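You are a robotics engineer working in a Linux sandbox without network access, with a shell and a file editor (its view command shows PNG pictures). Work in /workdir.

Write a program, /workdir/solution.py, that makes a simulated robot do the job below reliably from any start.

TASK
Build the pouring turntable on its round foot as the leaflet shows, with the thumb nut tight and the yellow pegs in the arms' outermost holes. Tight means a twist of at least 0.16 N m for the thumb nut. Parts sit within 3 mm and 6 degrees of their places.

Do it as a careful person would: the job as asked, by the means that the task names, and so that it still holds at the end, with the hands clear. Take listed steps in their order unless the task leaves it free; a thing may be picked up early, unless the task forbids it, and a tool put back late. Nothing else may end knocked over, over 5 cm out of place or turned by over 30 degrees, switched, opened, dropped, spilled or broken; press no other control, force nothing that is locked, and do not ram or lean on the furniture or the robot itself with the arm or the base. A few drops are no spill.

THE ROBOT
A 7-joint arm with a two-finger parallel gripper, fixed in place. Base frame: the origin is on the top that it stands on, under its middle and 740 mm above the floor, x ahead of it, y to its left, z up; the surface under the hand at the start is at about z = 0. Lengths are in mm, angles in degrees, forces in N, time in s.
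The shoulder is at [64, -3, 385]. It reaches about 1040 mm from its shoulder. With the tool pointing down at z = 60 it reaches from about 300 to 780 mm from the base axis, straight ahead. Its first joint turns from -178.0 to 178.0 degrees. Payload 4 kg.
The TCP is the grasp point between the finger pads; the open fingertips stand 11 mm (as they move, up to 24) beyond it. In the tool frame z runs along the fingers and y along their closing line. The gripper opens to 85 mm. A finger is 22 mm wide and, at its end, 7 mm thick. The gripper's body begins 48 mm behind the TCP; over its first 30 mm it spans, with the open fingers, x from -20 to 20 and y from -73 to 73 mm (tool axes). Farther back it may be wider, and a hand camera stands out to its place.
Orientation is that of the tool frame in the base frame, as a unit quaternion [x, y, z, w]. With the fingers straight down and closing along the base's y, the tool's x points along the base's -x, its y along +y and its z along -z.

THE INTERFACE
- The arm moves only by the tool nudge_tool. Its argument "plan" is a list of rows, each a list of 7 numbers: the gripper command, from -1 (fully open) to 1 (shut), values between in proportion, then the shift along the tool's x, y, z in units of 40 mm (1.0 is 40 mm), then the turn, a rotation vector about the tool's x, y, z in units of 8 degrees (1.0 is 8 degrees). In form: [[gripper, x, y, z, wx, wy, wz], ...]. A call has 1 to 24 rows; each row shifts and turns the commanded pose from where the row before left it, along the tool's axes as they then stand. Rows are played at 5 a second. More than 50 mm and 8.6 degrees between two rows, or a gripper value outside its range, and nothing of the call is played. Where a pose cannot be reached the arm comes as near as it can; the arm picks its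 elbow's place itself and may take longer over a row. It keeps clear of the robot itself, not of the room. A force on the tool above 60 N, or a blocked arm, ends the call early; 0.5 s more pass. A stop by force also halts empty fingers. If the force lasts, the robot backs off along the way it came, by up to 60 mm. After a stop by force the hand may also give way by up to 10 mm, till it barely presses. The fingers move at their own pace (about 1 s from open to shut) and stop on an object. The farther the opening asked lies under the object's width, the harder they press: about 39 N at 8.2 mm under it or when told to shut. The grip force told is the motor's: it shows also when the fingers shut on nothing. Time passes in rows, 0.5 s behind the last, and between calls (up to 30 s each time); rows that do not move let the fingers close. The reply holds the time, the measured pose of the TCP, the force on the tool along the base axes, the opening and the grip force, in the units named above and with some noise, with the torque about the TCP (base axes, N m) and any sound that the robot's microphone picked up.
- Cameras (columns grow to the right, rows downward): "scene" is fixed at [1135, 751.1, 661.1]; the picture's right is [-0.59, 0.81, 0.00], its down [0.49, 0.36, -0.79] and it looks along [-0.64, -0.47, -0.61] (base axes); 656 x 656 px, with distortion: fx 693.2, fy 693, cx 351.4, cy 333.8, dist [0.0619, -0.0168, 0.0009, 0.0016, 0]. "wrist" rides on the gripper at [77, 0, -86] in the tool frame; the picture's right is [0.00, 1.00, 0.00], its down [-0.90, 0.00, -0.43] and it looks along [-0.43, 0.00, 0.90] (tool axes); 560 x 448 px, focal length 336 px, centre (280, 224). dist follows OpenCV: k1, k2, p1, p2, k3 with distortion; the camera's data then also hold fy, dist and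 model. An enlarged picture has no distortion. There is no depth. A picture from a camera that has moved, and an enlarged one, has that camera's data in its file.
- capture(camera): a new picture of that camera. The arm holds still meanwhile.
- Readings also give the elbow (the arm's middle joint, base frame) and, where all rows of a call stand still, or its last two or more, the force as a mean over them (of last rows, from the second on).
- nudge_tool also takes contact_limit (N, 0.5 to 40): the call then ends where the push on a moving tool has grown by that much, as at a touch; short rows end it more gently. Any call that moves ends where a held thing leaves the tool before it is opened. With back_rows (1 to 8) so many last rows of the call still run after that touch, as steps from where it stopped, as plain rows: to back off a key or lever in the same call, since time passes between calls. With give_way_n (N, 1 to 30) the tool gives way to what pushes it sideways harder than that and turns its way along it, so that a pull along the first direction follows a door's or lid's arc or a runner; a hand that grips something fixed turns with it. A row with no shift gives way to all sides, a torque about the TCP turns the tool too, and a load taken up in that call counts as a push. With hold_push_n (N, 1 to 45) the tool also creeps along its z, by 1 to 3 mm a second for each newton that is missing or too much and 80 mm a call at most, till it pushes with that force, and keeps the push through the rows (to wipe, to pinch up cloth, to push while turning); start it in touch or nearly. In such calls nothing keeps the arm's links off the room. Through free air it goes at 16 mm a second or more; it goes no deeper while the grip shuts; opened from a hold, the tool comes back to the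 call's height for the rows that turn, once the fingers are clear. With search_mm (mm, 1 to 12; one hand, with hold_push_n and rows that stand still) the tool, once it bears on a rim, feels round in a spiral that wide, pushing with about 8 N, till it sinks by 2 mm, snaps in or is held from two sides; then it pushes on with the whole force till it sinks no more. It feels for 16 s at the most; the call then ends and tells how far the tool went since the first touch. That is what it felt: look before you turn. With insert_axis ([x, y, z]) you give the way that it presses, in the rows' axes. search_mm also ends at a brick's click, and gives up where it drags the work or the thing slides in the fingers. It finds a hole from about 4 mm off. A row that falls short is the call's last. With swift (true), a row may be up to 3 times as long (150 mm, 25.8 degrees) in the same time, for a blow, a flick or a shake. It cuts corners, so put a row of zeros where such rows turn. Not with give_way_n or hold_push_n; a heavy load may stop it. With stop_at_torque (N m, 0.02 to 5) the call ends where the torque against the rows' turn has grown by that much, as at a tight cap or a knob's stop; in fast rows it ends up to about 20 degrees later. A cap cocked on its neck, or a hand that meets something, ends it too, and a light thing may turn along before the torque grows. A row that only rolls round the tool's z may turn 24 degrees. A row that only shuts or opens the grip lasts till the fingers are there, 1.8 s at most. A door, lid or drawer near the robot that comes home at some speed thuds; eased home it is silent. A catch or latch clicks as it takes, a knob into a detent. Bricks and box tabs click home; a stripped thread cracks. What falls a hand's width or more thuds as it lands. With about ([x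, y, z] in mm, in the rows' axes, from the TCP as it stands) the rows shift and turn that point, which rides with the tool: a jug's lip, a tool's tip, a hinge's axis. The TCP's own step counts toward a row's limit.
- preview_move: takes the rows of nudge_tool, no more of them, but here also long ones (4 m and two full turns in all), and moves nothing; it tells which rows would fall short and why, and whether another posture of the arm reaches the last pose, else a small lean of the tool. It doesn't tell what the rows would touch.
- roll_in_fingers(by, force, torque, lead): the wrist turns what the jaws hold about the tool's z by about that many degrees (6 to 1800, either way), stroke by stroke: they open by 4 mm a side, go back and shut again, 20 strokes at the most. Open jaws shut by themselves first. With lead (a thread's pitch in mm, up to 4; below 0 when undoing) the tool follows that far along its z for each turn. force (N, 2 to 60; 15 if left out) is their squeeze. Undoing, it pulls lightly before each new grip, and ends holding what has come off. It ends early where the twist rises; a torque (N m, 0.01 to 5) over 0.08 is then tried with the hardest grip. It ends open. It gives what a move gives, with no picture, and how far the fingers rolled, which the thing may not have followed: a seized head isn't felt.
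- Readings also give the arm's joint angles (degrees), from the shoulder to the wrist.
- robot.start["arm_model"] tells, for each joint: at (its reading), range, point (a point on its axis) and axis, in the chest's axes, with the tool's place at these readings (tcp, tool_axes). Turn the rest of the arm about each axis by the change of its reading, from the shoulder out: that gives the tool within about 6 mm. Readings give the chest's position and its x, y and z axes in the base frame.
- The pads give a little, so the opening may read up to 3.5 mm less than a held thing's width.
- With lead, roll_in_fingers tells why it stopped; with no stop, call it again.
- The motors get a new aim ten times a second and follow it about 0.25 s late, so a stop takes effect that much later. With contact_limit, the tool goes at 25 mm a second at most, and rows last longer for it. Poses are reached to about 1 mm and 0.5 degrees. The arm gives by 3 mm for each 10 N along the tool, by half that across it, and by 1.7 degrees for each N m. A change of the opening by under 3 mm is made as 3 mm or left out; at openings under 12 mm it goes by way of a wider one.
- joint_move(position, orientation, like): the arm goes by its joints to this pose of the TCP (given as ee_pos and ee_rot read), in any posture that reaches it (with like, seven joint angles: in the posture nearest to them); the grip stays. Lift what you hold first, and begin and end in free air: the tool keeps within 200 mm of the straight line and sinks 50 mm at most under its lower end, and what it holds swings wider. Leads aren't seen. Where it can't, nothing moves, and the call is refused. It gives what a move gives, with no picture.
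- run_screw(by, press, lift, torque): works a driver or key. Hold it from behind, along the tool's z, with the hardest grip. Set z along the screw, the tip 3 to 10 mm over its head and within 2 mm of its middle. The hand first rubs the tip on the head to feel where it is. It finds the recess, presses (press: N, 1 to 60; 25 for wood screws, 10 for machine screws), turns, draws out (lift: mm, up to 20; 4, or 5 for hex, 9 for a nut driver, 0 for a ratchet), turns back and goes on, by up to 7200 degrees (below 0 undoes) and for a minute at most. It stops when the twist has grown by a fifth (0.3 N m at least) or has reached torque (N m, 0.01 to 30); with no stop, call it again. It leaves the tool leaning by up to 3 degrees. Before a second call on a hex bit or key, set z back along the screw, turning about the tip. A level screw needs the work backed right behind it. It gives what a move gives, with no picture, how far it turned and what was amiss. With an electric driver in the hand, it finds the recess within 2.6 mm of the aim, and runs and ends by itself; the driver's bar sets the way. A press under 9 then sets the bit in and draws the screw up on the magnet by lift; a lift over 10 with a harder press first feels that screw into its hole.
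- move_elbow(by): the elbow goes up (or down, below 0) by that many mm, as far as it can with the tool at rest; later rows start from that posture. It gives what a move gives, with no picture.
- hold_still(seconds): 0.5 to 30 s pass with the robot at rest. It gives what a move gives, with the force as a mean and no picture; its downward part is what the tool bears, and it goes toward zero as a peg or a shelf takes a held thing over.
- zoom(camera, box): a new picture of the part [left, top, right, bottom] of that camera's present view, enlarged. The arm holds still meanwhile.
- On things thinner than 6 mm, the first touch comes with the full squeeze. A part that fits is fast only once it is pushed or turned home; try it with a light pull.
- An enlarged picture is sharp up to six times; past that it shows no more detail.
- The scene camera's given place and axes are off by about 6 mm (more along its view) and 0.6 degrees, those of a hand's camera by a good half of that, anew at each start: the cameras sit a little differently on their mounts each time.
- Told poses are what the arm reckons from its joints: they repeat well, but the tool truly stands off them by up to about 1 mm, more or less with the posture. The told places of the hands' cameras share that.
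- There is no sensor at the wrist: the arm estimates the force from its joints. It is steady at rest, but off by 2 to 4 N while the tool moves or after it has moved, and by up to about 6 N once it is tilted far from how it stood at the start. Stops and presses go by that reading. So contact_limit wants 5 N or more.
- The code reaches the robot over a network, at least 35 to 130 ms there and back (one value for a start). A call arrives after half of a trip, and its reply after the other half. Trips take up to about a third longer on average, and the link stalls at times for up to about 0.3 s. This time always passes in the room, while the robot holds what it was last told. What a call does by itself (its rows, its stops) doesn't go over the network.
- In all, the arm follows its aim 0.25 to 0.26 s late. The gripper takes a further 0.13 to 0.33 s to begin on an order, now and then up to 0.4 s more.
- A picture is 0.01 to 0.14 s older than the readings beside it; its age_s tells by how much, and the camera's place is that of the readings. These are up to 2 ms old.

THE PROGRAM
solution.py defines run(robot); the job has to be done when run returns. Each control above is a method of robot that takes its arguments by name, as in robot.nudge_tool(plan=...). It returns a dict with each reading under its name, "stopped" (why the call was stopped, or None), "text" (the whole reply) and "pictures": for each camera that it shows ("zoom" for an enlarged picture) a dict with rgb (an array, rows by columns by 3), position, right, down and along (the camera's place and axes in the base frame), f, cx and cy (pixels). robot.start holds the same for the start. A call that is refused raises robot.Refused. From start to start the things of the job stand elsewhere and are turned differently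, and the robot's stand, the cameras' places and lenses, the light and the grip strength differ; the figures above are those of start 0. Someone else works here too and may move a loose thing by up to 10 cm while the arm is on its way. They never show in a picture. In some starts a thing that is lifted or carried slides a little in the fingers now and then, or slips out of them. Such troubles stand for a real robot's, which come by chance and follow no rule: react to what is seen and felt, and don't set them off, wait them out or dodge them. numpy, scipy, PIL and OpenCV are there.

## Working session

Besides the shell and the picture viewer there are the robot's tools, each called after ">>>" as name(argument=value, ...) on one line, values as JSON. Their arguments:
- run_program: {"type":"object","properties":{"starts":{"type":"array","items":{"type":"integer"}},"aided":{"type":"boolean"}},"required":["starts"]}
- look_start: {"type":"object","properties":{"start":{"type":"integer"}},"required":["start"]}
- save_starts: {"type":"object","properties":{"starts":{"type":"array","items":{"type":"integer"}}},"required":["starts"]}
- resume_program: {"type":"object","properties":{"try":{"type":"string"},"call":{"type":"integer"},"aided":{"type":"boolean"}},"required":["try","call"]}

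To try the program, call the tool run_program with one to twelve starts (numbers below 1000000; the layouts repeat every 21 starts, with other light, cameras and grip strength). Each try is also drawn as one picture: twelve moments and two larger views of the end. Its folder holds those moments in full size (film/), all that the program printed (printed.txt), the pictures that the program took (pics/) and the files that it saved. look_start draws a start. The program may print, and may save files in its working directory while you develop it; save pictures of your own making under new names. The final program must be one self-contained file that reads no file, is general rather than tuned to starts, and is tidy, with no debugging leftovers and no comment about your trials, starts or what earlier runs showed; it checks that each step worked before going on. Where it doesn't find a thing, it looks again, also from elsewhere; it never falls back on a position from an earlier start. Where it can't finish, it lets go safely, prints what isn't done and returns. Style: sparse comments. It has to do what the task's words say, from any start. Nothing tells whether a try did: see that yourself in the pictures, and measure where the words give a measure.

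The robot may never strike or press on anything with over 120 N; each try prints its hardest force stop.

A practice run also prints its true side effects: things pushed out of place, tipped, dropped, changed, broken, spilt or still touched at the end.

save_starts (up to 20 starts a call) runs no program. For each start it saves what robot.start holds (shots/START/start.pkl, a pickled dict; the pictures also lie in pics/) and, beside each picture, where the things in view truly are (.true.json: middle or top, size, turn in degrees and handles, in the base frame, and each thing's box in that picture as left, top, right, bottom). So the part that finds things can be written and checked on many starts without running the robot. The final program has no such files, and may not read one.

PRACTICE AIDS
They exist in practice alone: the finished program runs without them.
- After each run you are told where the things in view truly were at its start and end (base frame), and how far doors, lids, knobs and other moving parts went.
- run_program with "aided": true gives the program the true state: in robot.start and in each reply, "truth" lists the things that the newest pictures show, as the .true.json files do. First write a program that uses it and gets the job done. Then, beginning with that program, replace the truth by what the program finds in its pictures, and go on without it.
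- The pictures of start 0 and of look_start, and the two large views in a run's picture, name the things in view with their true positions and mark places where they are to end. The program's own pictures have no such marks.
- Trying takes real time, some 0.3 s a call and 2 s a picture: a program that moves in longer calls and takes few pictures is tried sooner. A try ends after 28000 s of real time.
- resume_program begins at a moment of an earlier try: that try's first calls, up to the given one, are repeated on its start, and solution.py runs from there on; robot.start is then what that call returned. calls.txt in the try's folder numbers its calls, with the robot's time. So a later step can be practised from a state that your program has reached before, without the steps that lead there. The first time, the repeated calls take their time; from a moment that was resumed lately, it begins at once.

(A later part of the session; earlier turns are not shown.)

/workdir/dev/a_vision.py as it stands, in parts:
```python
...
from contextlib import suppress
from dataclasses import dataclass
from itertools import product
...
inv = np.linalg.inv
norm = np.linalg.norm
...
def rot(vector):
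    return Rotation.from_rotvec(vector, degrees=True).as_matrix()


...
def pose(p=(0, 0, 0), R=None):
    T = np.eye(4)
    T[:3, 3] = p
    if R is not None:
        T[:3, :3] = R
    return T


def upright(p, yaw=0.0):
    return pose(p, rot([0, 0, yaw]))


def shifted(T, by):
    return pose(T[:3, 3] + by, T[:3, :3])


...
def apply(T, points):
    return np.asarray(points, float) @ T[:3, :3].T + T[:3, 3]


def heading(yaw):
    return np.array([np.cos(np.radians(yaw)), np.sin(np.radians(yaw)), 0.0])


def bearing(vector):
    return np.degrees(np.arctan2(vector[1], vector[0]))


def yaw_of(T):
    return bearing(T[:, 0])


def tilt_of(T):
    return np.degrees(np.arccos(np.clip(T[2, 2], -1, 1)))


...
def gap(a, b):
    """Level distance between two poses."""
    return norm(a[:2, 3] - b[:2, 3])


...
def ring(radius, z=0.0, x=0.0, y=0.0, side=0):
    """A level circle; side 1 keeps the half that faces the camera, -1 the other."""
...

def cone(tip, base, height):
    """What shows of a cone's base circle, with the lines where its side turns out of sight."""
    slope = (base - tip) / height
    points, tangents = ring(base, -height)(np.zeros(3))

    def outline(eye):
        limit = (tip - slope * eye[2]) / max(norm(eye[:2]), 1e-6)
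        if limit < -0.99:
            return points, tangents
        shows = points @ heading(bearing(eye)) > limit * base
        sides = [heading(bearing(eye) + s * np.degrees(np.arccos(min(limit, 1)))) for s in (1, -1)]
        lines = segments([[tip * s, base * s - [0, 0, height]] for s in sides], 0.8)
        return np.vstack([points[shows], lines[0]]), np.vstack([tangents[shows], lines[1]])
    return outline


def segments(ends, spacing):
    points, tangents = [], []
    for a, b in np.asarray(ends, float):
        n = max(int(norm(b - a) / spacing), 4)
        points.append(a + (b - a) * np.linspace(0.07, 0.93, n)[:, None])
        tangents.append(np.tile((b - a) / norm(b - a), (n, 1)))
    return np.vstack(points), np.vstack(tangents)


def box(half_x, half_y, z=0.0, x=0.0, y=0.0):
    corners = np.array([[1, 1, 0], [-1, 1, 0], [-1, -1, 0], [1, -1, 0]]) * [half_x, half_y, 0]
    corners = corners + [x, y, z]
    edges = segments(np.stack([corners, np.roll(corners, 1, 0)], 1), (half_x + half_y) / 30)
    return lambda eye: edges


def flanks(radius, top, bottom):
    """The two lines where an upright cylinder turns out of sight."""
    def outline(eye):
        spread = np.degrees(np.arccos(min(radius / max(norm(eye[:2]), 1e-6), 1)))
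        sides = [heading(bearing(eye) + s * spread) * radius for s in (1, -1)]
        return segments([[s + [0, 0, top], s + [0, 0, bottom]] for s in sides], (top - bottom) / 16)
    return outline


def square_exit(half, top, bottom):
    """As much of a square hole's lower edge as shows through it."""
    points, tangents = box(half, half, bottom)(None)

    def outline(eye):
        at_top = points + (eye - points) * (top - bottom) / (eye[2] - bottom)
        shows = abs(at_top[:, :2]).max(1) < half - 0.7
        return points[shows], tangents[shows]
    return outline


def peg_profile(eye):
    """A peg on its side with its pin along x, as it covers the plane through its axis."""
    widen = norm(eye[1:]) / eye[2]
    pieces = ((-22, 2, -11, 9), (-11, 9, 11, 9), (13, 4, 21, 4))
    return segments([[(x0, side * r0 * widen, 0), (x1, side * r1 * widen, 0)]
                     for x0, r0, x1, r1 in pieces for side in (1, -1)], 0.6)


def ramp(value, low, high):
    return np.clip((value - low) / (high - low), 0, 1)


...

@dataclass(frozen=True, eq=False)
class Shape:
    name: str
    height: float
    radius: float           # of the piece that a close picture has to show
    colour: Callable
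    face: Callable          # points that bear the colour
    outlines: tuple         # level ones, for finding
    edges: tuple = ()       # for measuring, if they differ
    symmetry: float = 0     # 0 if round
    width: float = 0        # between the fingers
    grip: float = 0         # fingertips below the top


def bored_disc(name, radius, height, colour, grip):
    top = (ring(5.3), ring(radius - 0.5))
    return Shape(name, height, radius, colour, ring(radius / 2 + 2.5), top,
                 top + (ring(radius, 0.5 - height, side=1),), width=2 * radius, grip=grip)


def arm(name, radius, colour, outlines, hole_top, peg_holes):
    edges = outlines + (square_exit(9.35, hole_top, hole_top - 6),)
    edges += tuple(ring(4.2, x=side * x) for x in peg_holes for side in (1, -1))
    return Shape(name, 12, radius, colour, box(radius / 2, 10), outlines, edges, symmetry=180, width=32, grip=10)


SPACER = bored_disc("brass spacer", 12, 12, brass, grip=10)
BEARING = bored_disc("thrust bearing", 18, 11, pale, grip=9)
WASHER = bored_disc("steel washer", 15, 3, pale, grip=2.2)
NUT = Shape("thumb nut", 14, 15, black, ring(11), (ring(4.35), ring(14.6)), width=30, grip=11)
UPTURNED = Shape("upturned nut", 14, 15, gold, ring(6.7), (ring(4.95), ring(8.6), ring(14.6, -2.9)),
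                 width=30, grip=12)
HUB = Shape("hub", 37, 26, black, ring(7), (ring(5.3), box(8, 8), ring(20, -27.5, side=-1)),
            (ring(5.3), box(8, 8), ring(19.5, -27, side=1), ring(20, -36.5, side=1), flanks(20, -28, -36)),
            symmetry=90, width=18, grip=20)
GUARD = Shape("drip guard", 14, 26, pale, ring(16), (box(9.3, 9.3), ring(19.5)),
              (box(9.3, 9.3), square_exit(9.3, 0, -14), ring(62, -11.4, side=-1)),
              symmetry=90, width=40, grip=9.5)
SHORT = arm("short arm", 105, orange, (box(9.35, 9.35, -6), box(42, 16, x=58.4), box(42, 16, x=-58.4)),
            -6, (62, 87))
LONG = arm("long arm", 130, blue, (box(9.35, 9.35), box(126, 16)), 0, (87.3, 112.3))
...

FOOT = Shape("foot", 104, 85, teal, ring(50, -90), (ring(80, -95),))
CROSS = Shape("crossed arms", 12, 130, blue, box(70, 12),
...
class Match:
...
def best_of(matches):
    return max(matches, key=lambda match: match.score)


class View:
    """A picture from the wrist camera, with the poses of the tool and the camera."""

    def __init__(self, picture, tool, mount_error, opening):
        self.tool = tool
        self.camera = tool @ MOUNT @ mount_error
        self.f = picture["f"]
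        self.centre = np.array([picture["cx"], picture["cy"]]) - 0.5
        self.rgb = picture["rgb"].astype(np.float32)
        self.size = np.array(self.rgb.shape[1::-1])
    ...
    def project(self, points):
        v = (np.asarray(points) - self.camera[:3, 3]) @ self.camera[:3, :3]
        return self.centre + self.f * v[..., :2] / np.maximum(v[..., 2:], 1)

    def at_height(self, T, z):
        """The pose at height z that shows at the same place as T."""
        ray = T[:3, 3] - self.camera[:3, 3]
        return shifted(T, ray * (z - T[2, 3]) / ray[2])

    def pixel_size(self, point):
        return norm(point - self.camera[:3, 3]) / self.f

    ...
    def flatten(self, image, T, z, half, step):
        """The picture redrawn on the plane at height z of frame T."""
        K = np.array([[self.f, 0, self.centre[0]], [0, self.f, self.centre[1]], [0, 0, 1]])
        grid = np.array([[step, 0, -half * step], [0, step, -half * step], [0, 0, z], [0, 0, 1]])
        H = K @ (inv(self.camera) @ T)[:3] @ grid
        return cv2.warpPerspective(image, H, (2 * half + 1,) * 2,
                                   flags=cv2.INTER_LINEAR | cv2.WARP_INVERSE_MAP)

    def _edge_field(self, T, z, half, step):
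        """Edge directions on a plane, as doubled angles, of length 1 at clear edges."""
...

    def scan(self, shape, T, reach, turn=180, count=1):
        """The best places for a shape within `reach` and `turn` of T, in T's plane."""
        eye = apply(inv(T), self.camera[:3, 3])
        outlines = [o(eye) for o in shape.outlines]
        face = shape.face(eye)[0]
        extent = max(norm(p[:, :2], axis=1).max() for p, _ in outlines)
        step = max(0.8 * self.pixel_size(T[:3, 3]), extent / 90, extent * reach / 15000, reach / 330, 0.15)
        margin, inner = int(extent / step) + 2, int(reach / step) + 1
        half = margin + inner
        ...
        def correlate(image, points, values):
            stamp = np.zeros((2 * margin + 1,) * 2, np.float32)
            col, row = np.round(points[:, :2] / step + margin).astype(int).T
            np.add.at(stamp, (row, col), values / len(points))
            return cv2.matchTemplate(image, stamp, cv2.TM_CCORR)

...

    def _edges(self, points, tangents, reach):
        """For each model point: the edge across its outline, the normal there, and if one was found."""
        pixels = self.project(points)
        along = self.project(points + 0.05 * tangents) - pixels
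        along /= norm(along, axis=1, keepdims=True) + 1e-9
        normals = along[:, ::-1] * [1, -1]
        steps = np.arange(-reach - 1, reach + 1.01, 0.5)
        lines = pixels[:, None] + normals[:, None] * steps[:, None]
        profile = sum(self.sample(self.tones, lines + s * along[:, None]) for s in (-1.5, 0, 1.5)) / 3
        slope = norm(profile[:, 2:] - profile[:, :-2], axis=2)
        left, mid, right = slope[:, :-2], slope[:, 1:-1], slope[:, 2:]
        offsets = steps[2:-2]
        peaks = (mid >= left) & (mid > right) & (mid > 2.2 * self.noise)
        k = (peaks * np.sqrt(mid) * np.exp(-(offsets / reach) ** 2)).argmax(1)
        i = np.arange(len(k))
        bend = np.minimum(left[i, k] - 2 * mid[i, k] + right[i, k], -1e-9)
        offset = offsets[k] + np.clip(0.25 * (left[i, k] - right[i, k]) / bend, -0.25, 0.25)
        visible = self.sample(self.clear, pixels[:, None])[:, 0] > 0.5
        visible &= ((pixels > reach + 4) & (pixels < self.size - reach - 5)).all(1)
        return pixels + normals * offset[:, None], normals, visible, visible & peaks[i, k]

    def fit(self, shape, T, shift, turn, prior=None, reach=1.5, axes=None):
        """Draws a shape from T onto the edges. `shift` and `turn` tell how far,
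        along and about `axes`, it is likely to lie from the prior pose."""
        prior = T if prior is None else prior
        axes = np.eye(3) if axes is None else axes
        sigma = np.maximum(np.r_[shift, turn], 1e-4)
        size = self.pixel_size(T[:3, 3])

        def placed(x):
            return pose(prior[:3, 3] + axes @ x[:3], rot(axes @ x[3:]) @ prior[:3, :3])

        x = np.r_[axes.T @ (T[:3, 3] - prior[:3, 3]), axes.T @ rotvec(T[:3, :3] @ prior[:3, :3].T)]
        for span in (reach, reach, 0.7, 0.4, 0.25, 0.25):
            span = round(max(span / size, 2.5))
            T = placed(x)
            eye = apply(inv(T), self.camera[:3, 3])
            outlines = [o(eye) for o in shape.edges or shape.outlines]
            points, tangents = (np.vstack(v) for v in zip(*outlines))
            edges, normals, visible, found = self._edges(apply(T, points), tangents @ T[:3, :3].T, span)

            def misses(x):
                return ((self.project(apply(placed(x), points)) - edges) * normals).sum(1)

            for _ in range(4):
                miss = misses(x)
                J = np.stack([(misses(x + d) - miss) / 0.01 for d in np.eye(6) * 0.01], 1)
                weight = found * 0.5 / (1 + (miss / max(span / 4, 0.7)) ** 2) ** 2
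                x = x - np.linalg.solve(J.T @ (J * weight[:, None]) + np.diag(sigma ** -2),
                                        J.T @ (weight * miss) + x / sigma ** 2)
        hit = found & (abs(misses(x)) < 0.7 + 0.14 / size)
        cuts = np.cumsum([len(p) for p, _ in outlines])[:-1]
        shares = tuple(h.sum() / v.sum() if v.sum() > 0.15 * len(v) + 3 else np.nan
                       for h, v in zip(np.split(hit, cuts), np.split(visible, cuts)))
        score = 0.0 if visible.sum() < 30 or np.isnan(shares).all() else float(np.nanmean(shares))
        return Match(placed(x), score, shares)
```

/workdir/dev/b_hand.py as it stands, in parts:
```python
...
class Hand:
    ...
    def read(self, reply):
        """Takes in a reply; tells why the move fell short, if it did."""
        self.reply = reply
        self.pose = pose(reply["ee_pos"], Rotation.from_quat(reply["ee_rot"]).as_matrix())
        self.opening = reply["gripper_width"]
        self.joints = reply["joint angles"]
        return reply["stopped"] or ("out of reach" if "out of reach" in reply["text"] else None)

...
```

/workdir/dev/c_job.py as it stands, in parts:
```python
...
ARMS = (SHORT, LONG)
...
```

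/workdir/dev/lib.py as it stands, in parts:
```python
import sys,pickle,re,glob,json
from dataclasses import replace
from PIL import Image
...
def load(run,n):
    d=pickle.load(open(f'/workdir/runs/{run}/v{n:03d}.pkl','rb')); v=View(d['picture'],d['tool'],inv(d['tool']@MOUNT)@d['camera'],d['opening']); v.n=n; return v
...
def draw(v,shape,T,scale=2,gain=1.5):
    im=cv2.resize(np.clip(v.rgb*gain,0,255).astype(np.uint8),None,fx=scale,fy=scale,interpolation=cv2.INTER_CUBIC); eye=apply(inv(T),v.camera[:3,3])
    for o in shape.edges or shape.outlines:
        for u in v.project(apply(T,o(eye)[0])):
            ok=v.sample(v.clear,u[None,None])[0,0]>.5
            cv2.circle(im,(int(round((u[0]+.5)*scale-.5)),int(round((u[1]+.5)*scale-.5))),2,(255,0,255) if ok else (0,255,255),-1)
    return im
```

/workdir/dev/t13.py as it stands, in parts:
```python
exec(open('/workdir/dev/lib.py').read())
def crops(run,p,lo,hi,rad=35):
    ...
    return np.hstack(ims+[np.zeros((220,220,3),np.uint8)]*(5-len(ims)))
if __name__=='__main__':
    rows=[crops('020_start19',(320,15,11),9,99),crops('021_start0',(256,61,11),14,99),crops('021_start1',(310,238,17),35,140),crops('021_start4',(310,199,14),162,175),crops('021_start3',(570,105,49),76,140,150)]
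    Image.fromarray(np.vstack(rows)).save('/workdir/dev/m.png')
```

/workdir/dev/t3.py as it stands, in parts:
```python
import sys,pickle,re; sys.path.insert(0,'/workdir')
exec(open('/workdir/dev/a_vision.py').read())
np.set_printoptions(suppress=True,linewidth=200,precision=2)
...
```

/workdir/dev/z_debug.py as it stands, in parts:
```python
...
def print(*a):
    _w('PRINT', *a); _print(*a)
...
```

View /workdir/dev/m.png

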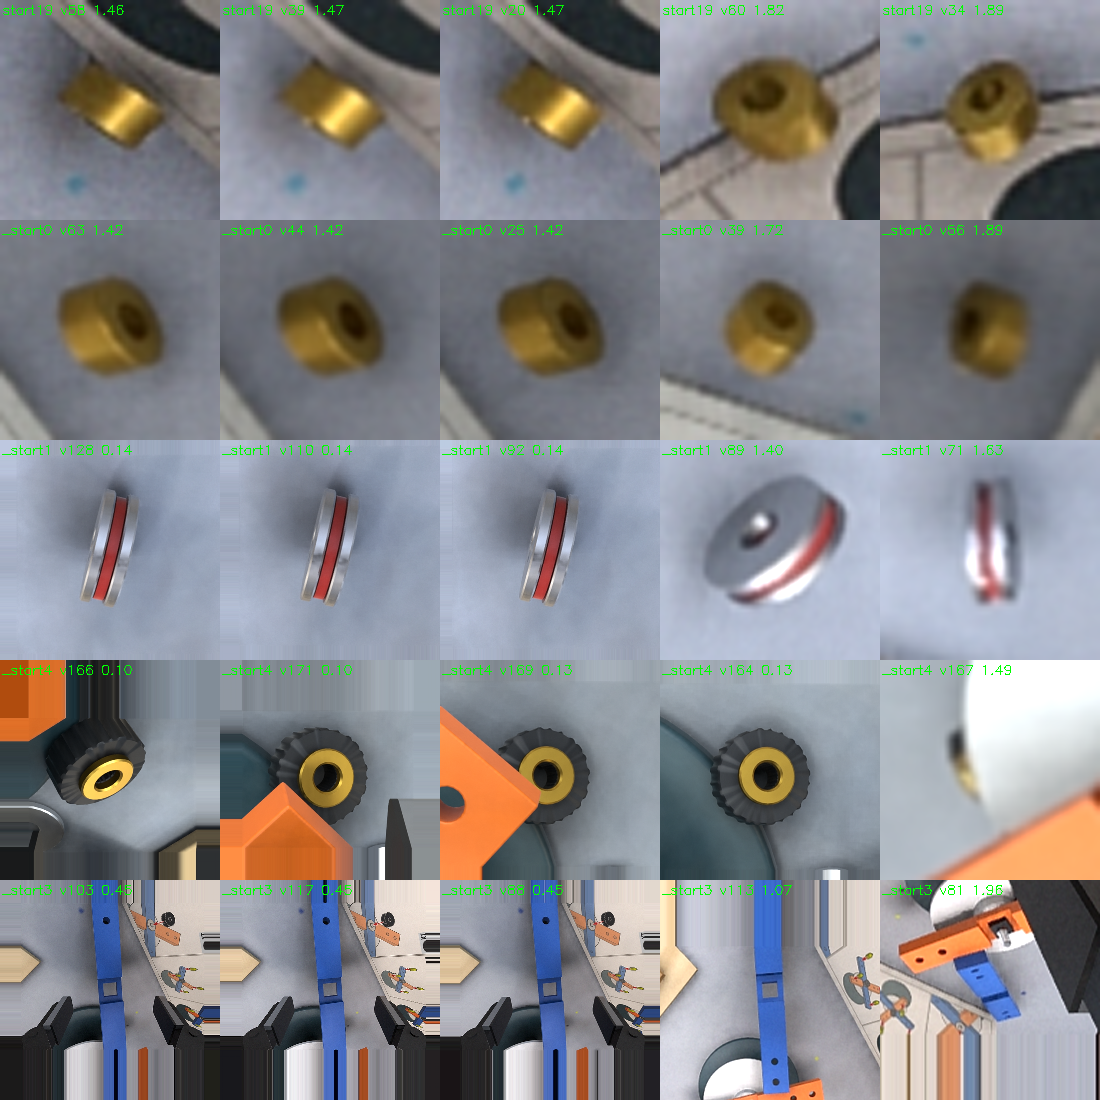

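```bash
cd /workdir; python3 - <<'EOF'
p='/workdir/dev/a_vision.py'; s=open(p).read()

# generic flanks for cones and cylinders
a=s.index('def cone(tip, base, height):'); b=s.index('def segments(ends, spacing):')
s=s[:a]+'''def cone(tip, base, height):
    """What shows of a cone's base circle, with the lines where its side turns out of sight."""
    points, tangents = ring(base, -height)(np.zeros(3))

    def outline(eye):
        limit = (tip - (base - tip) / height * eye[2]) / max(norm(eye[:2]), 1e-6)
        if limit < -0.99:
            return points, tangents
        shows = points @ heading(bearing(eye)) > limit * base
        lines = flanks(base, 0, -height, tip)(eye)
        return np.vstack([points[shows], lines[0]]), np.vstack([tangents[shows], lines[1]])
    return outline


'''+s[b:]
a=s.index('def flanks(radius, top, bottom):'); b=s.index('def square_exit')
s=s[:a]+'''def flanks(radius, top, bottom, tip=None):
    """The two lines where an upright cylinder or cone turns out of sight."""
    tip = tip or radius

    def outline(eye):
        limit = (tip + (radius - tip) * (top - eye[2]) / (top - bottom)) / max(norm(eye[:2]), 1e-6)
        sides = [heading(bearing(eye) + s * np.degrees(np.arccos(np.clip(limit, -1, 1)))) for s in (1, -1)]
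        return segments([[tip * s + [0, 0, top], radius * s + [0, 0, bottom]] for s in sides], 0.8)
    return outline


def lines(ends, spacing=0.8):
    edges = segments(ends, spacing)
    return lambda eye: edges


'''+s[b:]
s=s.replace('''    edges = segments(np.stack([corners, np.roll(corners, 1, 0)], 1), (half_x + half_y) / 30)
    return lambda eye: edges
''','''    return lines(np.stack([corners, np.roll(corners, 1, 0)], 1), (half_x + half_y) / 30)
''')
a=s.index('def peg_profile(eye):'); b=s.index('def ramp(')
s=s[:a]+'''class Solid:
    """A part's outline from any side. It is made of drums (radius, top, bottom, and a
    cone's tip) and blocks (half x, half y, top, bottom, x); blocks only hide the marks."""

    def __init__(self, drums=(), blocks=(), marks=()):
        self.drums = [(radius, top, bottom, *(tip or [radius])) for radius, top, bottom, *tip in drums]
        self.blocks = blocks
        self.marks = list(marks)
        for radius, top, bottom, tip in self.drums:
            self.marks += [ring(tip, top), ring(radius, bottom), flanks(radius, top, bottom, tip)]
        self.points = np.vstack([mark(np.array([0, 500, 0]))[0] for mark in self.marks])
        self.steps = np.geomspace(0.6, min(2 * norm(self.points, axis=1).max(), 70), 36)

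    def __call__(self, eye):
        points, tangents = (np.vstack(v) for v in zip(*(mark(eye) for mark in self.marks)))
        rays = (eye - points) / norm(eye - points, axis=1, keepdims=True)
        x, y, z = points.T[..., None] + rays.T[..., None] * self.steps
        hidden = np.zeros(x.shape, bool)
        for radius, top, bottom, tip in self.drums:
            across = tip + (radius - tip) * (top - z) / (top - bottom) - 0.15
            hidden |= (z < top) & (z > bottom) & (x * x + y * y < across ** 2)
        for half_x, half_y, top, bottom, middle in self.blocks:
            hidden |= (z < top) & (z > bottom) & (abs(x - middle) < half_x - 0.1) & (abs(y) < half_y - 0.1)
        shows = ~hidden.any(1)
        return points[shows], tangents[shows]


'''+s[b:]

a=s.index('@dataclass(frozen=True, eq=False)'); b=s.index('FOOT = Shape(')
s=s[:a]+'''@dataclass(frozen=True, eq=False)
class Shape:
    name: str
    height: float
    radius: float           # of the piece that a close picture has to show
    colour: Callable
    face: Callable          # points that bear the colour
    outlines: tuple         # level ones, for finding
    edges: tuple = ()       # for measuring, if they differ
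    symmetry: float = 0     # 0 if round
    width: float = 0        # between the fingers
    grip: float = 0         # fingertips below the top
    solid: Solid = None     # for a part that does not stand upright
    waist: float = 0        # how far below its top such a part is pinched
    rests: tuple = (0,)     # tilts at which it rests on a flat top


def bored_disc(name, radius, height, colour, grip, drums, rests=(0, 90)):
    top = (ring(5.3), ring(radius - 0.5))
    return Shape(name, height, radius, colour, ring(radius / 2 + 2.5), top,
                 top + (ring(radius, 0.5 - height, side=1),), width=2 * radius, grip=grip,
                 solid=Solid(drums, marks=[ring(5.3), ring(5.3, -height)]), waist=height / 2, rests=rests)


def arm(name, half, colour, notched, peg_holes):
    """An arm with a notch in its face at height `notched`."""
    flat = -12 - notched
    ends = [(half / 2 - 8.2, 16, x) for x in (half / 2 + 8.2, -half / 2 - 8.2)]
    plain = (box(9.35, 9.35, flat), box(half, 16, flat))
    broken = (box(9.35, 9.35, -6), *(box(half_x, half_y, notched, x) for half_x, half_y, x in ends))
    holes = [tuple(ring(4.2, z, side * x) for x in peg_holes for side in (1, -1)) for z in (0, -12)]
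    outlines, hole_top = (plain, 0) if notched else (broken, -6)
    blocks = [(half_x, half_y, 0, -12, x) for half_x, half_y, x in ends] + [(17, 16, hole_top, hole_top - 6, 0)]
    return Shape(name, 12, half + 4, colour, box(half / 2, 10), outlines,
                 outlines + (square_exit(9.35, hole_top, hole_top - 6),) + holes[0], symmetry=180, width=32, grip=10,
                 solid=Solid(blocks=blocks, marks=plain + broken + holes[0] + holes[1]), waist=6, rests=(0, 180))


SPACER = bored_disc("brass spacer", 12, 12, brass, 10, [(11.7, -0.2, -11.8)])
BEARING = bored_disc("thrust bearing", 18, 11, pale, 9, [(17.7, -0.2, -3.5), (16.7, -3.5, -7.5), (17.7, -7.5, -10.8)])
WASHER = bored_disc("steel washer", 15, 3, pale, 2.2, [(14.7, -0.1, -2.9)], rests=(0,))
NUT = Shape("thumb nut", 14, 15, black, ring(11), (ring(4.35), ring(14.6)), width=30, grip=11,
            solid=Solid([(14.6, 0, -11.1), (8.6, -11.1, -14)], marks=[ring(4.35), ring(4.95, -14)]),
            waist=5.5, rests=(0, 90, 180))
HUB = Shape("hub", 37, 26, black, ring(7), (ring(5.3), box(8, 8), ring(20, -27.5, side=-1)),
            (ring(5.3), box(8, 8), ring(19.5, -27, side=1), ring(20, -36.5, side=1), flanks(20, -28, -36)),
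            symmetry=90, width=18, grip=20,
            solid=Solid([(19.8, -27.2, -36.8)], [(8.8, 8.8, -0.4, -27.2, 0)],
                        [ring(5.3), ring(5.3, -37), box(8.6, 8.6, -0.4),
                         lines([[(x, y, -1), (x, y, -27)] for x, y in product((8.8, -8.8), repeat=2)])]),
            waist=13, rests=(0, 112, 180))
GUARD = Shape("drip guard", 14, 26, pale, ring(16), (box(9.3, 9.3), ring(19.5)),
              (box(9.3, 9.3), square_exit(9.3, 0, -14), ring(62, -11.4, side=-1)),
              symmetry=90, width=40, grip=9.5,
              solid=Solid([(19.7, 0, -11.4), (62, -11.4, -14)], marks=[box(9.3, 9.3), box(9.3, 9.3, -14)]),
              waist=5, rests=(0, 180))
SHORT = arm("short arm", 100.4, orange, 0, (62, 87))
LONG = arm("long arm", 126, blue, -12, (87.3, 112.3))
PEG = Shape("peg", 44, 26, yellow, ring(5, -11), (ring(9, -11, side=-1), ring(9, -33, side=1)),
            (cone(2, 9, 11), ring(9, -33, side=1), ring(2), flanks(9, -11, -33)), width=18, grip=29,
            solid=Solid([(9, 0, -11, 2), (9, -11, -33), (4, -33, -44)]), waist=22, rests=(0, 90))

'''+s[b:]

a=s.index('    def scan(self, shape, T, reach'); b=s.index('    def _edges(self')
s=s[:a]+'''    def _tint(self, colour, T, z, half, step):
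        rgb = cv2.GaussianBlur(self.flatten(self.rgb, T, z, half, step), (0, 0), 1) + 6
        return colour(np.log(rgb[..., 0] / rgb[..., 1]), np.log(rgb[..., 2] / rgb[..., 1]),
                      rgb.mean(2) / self.light).astype(np.float32)

    def scan(self, shape, T, reach, turn=180, count=1):
        """The best places for a shape within `reach` and `turn` of T, in T's plane."""
        eye = apply(inv(T), self.camera[:3, 3])
        outlines = [o(eye) for o in shape.outlines]
        face = shape.face(eye)[0]
        extent = max(norm(p[:, :2], axis=1).max() for p, _ in outlines)
        step = max(0.8 * self.pixel_size(T[:3, 3]), extent / 90, extent * reach / 15000, reach / 330, 0.15)
        margin, inner = int(extent / step) + 2, int(reach / step) + 1
        half = margin + inner
        fields = {z: self._edge_field(T, z, half, step) for z in {round(p[0, 2], 1) for p, _ in outlines}}
        tint = self._tint(shape.colour, T, face[0, 2], half, step)
        yaws = [0.0]
        if shape.symmetry:
            span = min(turn, shape.symmetry / 2)
            lever = 12 if shape.symmetry == 90 else extent
            yaws = np.linspace(-span, span, 2 * int(span / np.degrees(2 * step / lever)) + 3)
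        best = np.full((2 * inner + 1,) * 2, -1, np.float32)
        best_yaw = np.zeros_like(best)
        for yaw in yaws:
            R = rot([0, 0, yaw])
            score = 1.0
            for outline in shape.outlines:
                points, tangents = (v @ R.T for v in outline(R.T @ eye))
                field = fields[round(points[0, 2], 1)]
                score = score * np.maximum(agreement(field, points / step, tangents, margin), 0.05)
            score = score ** (1 / len(outlines)) * correlate(tint, face @ R.T / step, 1.0, margin)
            best_yaw[score > best] = yaw
            best = np.maximum(best, score)
        matches = []
        for _ in range(count):
            row, col = np.unravel_index(best.argmax(), best.shape)
            place = upright([(col - inner) * step, (row - inner) * step, 0], best_yaw[row, col])
            matches.append(Match(T @ place, float(best[row, col])))
            cv2.circle(best, (int(col), int(row)), int(max(shape.width, 20) / step), -1, -1)
        return matches

    def scan_tipped(self, shape, guess, reach, turns, level):
        """For each way the part may be turned, resting at that level, its best place near the guess."""
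        camera, drawings = self.camera[:3, 3], []
        for R in turns:
            centred = pose(R=R) @ pose([0, 0, shape.height / 2])
            middle = self.at_height(pose(guess[:3, 3]), level - apply(centred, shape.solid.points)[:, 2].min())
            T = middle @ centred
            points, tangents = shape.solid(apply(inv(T), camera))
            a, b = (camera + rays * (guess[2, 3] - camera[2]) / rays[:, 2:] - guess[:3, 3]
                    for rays in (apply(T, points) - camera, apply(T, points + 0.05 * tangents) - camera))
            drawings.append((T, a, b - a))
        extent = max(abs(points).max() for _, points, _ in drawings)
        step = max(0.8 * self.pixel_size(guess[:3, 3]), min(extent / 30, 2), 0.8)
        margin, inner = int(extent / step) + 2, int(reach / step) + 1
        plane = pose(guess[:3, 3])
        field = [cv2.GaussianBlur(c, (0, 0), 0.6) for c in self._edge_field(plane, 0, margin + inner, step)]
        tint = self._tint(shape.colour, plane, 0, margin + inner, step)
        matches = []
        for T, points, tangents in drawings:
            score = agreement(field, points / step, tangents, margin) * correlate(tint, 0.7 * points / step, 1.0, margin)
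            row, col = np.unravel_index(score.argmax(), score.shape)
            scale = step * (camera[2] - T[2, 3]) / (camera[2] - guess[2, 3])
            matches.append(Match(shifted(T, [(col - inner) * scale, (row - inner) * scale, 0]), float(score[row, col])))
        return matches

    def fit_tipped(self, shape, T):
        whole = replace(shape, edges=(shape.solid,))
        for reach in (2.5, 1.5):
            match = self.fit(whole, T, (5, 5, 5), (8, 8, 8), reach=reach, slack=0.45)
            T = match.pose
        return match

'''+s[b:]
s=s.replace('''class View:
''','''def correlate(image, points, values, margin):
    """The mean of values times image over points, for each shift of the points."""
    stamp = np.zeros((2 * margin + 1,) * 2, np.float32)
    col, row = np.round(points[:, :2] + margin).astype(int).T
    np.add.at(stamp, (row, col), values / len(points))
    return cv2.matchTemplate(image, stamp, cv2.TM_CCORR)


def agreement(field, points, tangents, margin):
    doubled = 2 * np.arctan2(tangents[:, 1], tangents[:, 0])
    return correlate(field[0], points, np.cos(doubled), margin) + correlate(field[1], points, np.sin(doubled), margin)


class View:
''')
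s=s.replace("def fit(self, shape, T, shift, turn, prior=None, reach=1.5, axes=None):","def fit(self, shape, T, shift, turn, prior=None, reach=1.5, axes=None, slack=0.14):")
s=s.replace("abs(misses(x)) < 0.7 + 0.14 / size","abs(misses(x)) < 0.7 + slack / size")
s=s.replace("for span in (reach, reach, 0.7, 0.4, 0.25, 0.25):","for span in (reach, reach, 0.7, 0.26 + slack, 0.11 + slack, 0.11 + slack):")
s=s.replace("from dataclasses import dataclass","from dataclasses import dataclass, replace")
open(p,'w').write(s)
EOF
cat > dev/t14.py <<'EOF'
exec(open('/workdir/dev/lib.py').read())
import time
def turns(shape, guess):
    if shape in ARMS:
        tilts = (0, 10, 20, 30, 40, 140, 150, 160, 170, 180)
        return [rot([0,0,yaw_of(guess)+d]) @ rot(tilt*heading(az)) for d in range(-9,10,3) for tilt in tilts for az in ((0,90,180,270) if tilt%180 else (0,))]
    top = 60 if shape is WASHER else max(shape.rests)+ (30 if shape is PEG else 0)
    spins = range(0, 90, 30) if shape.symmetry else (0,)
    return [rot([0,0,az]) @ rot([0,tilt,0]) @ rot([0,0,spin]) for tilt in range(0, top+1, 15) for az in np.arange(0,360,15/max(np.sin(np.radians(tilt)),.01)) for spin in spins]
def general(v, shape, guess, level=3, reach=20, k=6):
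    t=time.time(); ms=sorted(v.scan_tipped(shape, guess, reach, turns(shape,guess), level), key=lambda m:-m.score); t1=time.time()-t
    top=[]
    for m in ms:
        if all(m.pose[:3,2]@o.pose[:3,2]<.96 or gap(m.pose,o.pose)>8 for o in top): top.append(m)
        if len(top)==k: break
    fits=[v.fit_tipped(shape,m.pose) for m in top]
    print(f'v{v.n} {shape.name} n={len(ms)} t={t1:.1f}+{time.time()-t-t1:.1f}', ' | '.join(f'{m.score:.2f}@{tilt_of(m.pose):.0f}>{f.score:.2f}@{tilt_of(f.pose):.0f}' for m,f in zip(top,fits)), end=' ')
    b=best_of(fits); print('mid',apply(b.pose,[0,0,-shape.height/2]).round(1),'low',apply(b.pose,shape.solid.points)[:,2].min().round(1))
    return b
def closeviews(run,p,lo,hi,maxn=3,smax=.6):
    out=[]
    for n in range(lo,hi):
        try: v=load(run,n)
        except FileNotFoundError: break
        u=v.project(np.array(p,float))
        if v.pixel_size(np.array(p,float))<smax and (abs(u-v.centre*0-v.size/2)<v.size*.3).all(): out.append(v)
    return out[:maxn]
CASES=[('021_start1',BEARING,(252,330,12),16,26,0),('021_start1',BEARING,(310,238,17),35,140,0),('021_start2',BEARING,(351,247,20),46,55,0),('021_start4',WASHER,(277,302,8),52,60,0),('021_start4',WASHER,(314,245,8),128,140,0),
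 ('021_start4',NUT,(310,199,14),162,175,0),('021_start5',PEG,(301,126,9),78,88,0),('021_start5',PEG,(400,163,9),98,130,0),('021_start3',SHORT,(585,193,11),35,40,-126),('021_start3',SHORT,(633,180,11),45,50,96),('021_start3',LONG,(570,105,49),76,140,-36)]
if __name__=='__main__':
    ims=[]
    for run,sh,p,lo,hi,yaw in CASES:
        print(run,p)
        for v in closeviews(run,p,lo,hi,2,.9 if sh in ARMS else .6):
            b=general(v,sh,upright(np.array(p)+[3,-2,2],yaw))
            ims.append(cv2.resize(draw(v,replace(sh,edges=(sh.solid,)),b.pose,gain=1.1),(280,224),interpolation=cv2.INTER_AREA))
    ims+=[ims[0]*0]*(-len(ims)%5); Image.fromarray(np.vstack([np.hstack(ims[i:i+5]) for i in range(0,len(ims),5)])).save('/workdir/dev/m.png')
EOF
sed -i 's/^from dataclasses import replace$//' dev/lib.py
python3 - <<'EOF'
# keep the job file importable while it is being reworked
s=open('/workdir/dev/lib.py').read()
print(s[:300])
EOF
python3 dev/t14.py
```

```text
import sys,pickle,re,glob,json

from PIL import Image
exec(''.join(open(f'/workdir/dev/{f}.py').read() for f in ('a_vision','b_hand','c_job')))
note=print
np.set_printoptions(suppress=True,linewidth=220,precision=2)
def load(run,n):
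    d=pickle.load(open(f'/workdir/runs/{run}/v{n:03d}.pkl','rb')); 
021_start1 (252, 330, 12)
v18 thrust bearing n=106 t=0.4+0.3 0.62@15>0.93@20 | 0.54@30>1.00@24 | 0.54@30>0.88@27 | 0.52@30>0.93@22 | 0.51@15>0.93@22 | 0.48@15>0.93@20 mid [251.6 329.5  10.3] low -1.8
v23 thrust bearing n=106 t=0.4+0.3 0.68@15>0.93@19 | 0.67@15>0.99@18 | 0.60@30>0.94@25 | 0.60@30>0.93@25 | 0.57@30>0.99@17 | 0.51@15>0.92@19 mid [248.8 321.7   5.7] low -4.7
021_start1 (310, 238, 17)
v70 thrust bearing n=106 t=0.4+0.3 0.36@15>0.44@13 | 0.36@30>0.49@18 | 0.33@90>0.66@85 | 0.33@90>0.64@94 | 0.30@30>0.42@16 | 0.29@75>0.66@78 mid [314.  247.2  25.5] low 7.1
v79 thrust bearing n=106 t=0.4+0.3 0.35@30>0.49@21 | 0.35@15>0.46@13 | 0.34@90>0.69@89 | 0.34@90>0.69@91 | 0.33@75>0.56@79 | 0.30@30>0.45@23 mid [311.4 245.2  22.1] low 4.3
021_start2 (351, 247, 20)
v48 thrust bearing n=106 t=0.3+0.3 0.75@0>0.77@5 | 0.71@30>0.85@27 | 0.64@30>0.83@25 | 0.63@30>0.89@10 | 0.63@45>0.69@32 | 0.58@30>0.63@16 mid [350.2 246.5  18.4] low 10.2
v49 thrust bearing n=106 t=0.4+0.3 0.69@15>0.68@11 | 0.65@45>0.75@47 | 0.63@30>0.53@37 | 0.58@15>0.64@8 | 0.56@45>0.75@34 | 0.54@60>0.67@54 mid [352.3 240.8  20.3] low 3.8
021_start4 (277, 302, 8)
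v54 steel washer n=58 t=0.1+0.2 0.59@30>1.00@29 | 0.55@60>0.73@58 | 0.52@45>0.85@48 | 0.51@15>0.92@23 | 0.51@30>0.83@31 | 0.49@15>1.00@29 mid [277.  301.7   8.9] low 0.6
v55 steel washer n=58 t=0.1+0.2 0.47@30>0.99@28 | 0.40@15>1.00@28 | 0.37@60>0.80@63 | 0.35@15>1.00@28 | 0.31@30>0.76@17 | 0.29@45>1.00@27 mid [277.1 301.7   8.8] low 0.6
021_start4 (314, 245, 8)
v130 steel washer n=58 t=0.1+0.2 0.57@15>0.98@24 | 0.54@30>0.97@25 | 0.41@15>0.84@15 | 0.39@60>0.65@71 | 0.38@60>0.37@59 | 0.37@30>0.74@17 mid [314.  245.3  11.1] low 3.8
v131 steel washer n=58 t=0.1+0.2 0.24@45>0.39@56 | 0.21@60>0.37@59 | 0.21@45>0.33@41 | 0.19@30>0.41@30 | 0.18@30>0.35@47 | 0.18@60>0.63@65 mid [327.1 250.8  15.1] low 1.2
021_start4 (310, 199, 14)
v164 thumb nut n=188 t=0.2+0.2 0.62@15>0.88@16 | 0.57@15>0.88@20 | 0.57@30>0.89@20 | 0.42@150>0.96@151 | 0.41@45>0.97@28 | 0.40@165>0.94@155 mid [314.1 199.7  14.6] low 4.1
v165 thumb nut n=188 t=0.2+0.2 0.62@15>0.88@16 | 0.58@15>0.89@20 | 0.57@30>0.88@23 | 0.42@150>0.97@152 | 0.41@45>0.96@29 | 0.41@30>0.91@24 mid [313.5 200.2  14. ] low 0.9
021_start5 (301, 126, 9)
v81 peg n=151 t=0.5+0.2 0.50@90>0.95@90 | 0.49@90>0.84@91 | 0.34@60>0.67@67 | 0.31@0>0.70@2 | 0.31@105>0.72@97 | 0.31@30>0.64@36 mid [301.6 125.9   9. ] low 0.0
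v82 peg n=151 t=0.5+0.3 0.41@105>0.86@91 | 0.34@90>0.83@91 | 0.29@75>0.95@90 | 0.26@105>0.78@98 | 0.25@60>0.45@59 | 0.23@15>0.56@18 mid [301.2 126.1   8.6] low -0.4
021_start5 (400, 163, 9)
v106 peg n=151 t=0.4+0.2 0.64@105>0.87@107 | 0.50@90>0.84@91 | 0.49@0>0.73@6 | 0.48@45>0.76@43 | 0.47@75>0.77@77 | 0.46@120>0.77@119 mid [397.4 165.2  14.3] low 2.4
v107 peg n=151 t=0.5+0.3 0.17@30>0.74@24 | 0.12@60>0.51@72 | 0.12@15>0.59@20 | 0.10@15>0.54@16 | 0.09@30>0.46@32 | 0.09@75>0.64@86 mid [415.7 164.4  25.3] low 3.6
021_start3 (585, 193, 11)
v37 short arm n=238 t=3.0+0.2 0.49@170>1.00@176 | 0.47@10>0.84@2 | 0.47@170>1.00@174 | 0.46@10>0.87@6 | 0.36@150>0.71@159 | 0.35@150>1.00@174 mid [586.5 191.7  10.5] low -1.0
v38 short arm n=238 t=285.3+0.3 0.40@170>0.99@173 | 0.38@10>0.82@2 | 0.38@170>1.00@177 | 0.37@10>0.81@7 | 0.29@150>0.66@157 | 0.27@150>0.99@173 mid [585.9 191.7  10.7] low -0.4
021_start3 (633, 180, 11)
v47 short arm n=238 t=3.3+0.2 0.53@170>0.76@162 | 0.51@170>0.63@174 | 0.50@0>0.99@18 | 0.47@20>0.99@18 | 0.42@150>0.57@158 | 0.39@20>0.68@6 mid [633.  178.    9.6] low -1.9
v48 short arm n=238 t=4.1+0.2 0.66@10>1.00@18 | 0.61@170>0.67@162 | 0.57@10>1.00@18 | 0.57@170>0.65@174 | 0.51@30>1.00@18 | 0.44@150>0.60@162 mid [634.  178.8  10.4] low -0.3
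021_start3 (570, 105, 49)
v78 long arm n=238 t=2.3+0.2 0.46@160>1.00@160 | 0.41@20>0.74@20 | 0.33@30>0.57@30 | 0.33@170>0.60@171 | 0.30@10>0.63@6 | 0.30@0>0.58@4 mid [570.2 104.1  48.2] low -0.3
v82 long arm n=238 t=2.0+0.2 0.38@160>1.00@160 | 0.36@20>0.80@20 | 0.32@30>0.53@29 | 0.31@0>0.71@4 | 0.30@170>0.80@163 | 0.27@10>0.52@2 mid [570.  103.9  48.4] low -0.4
```

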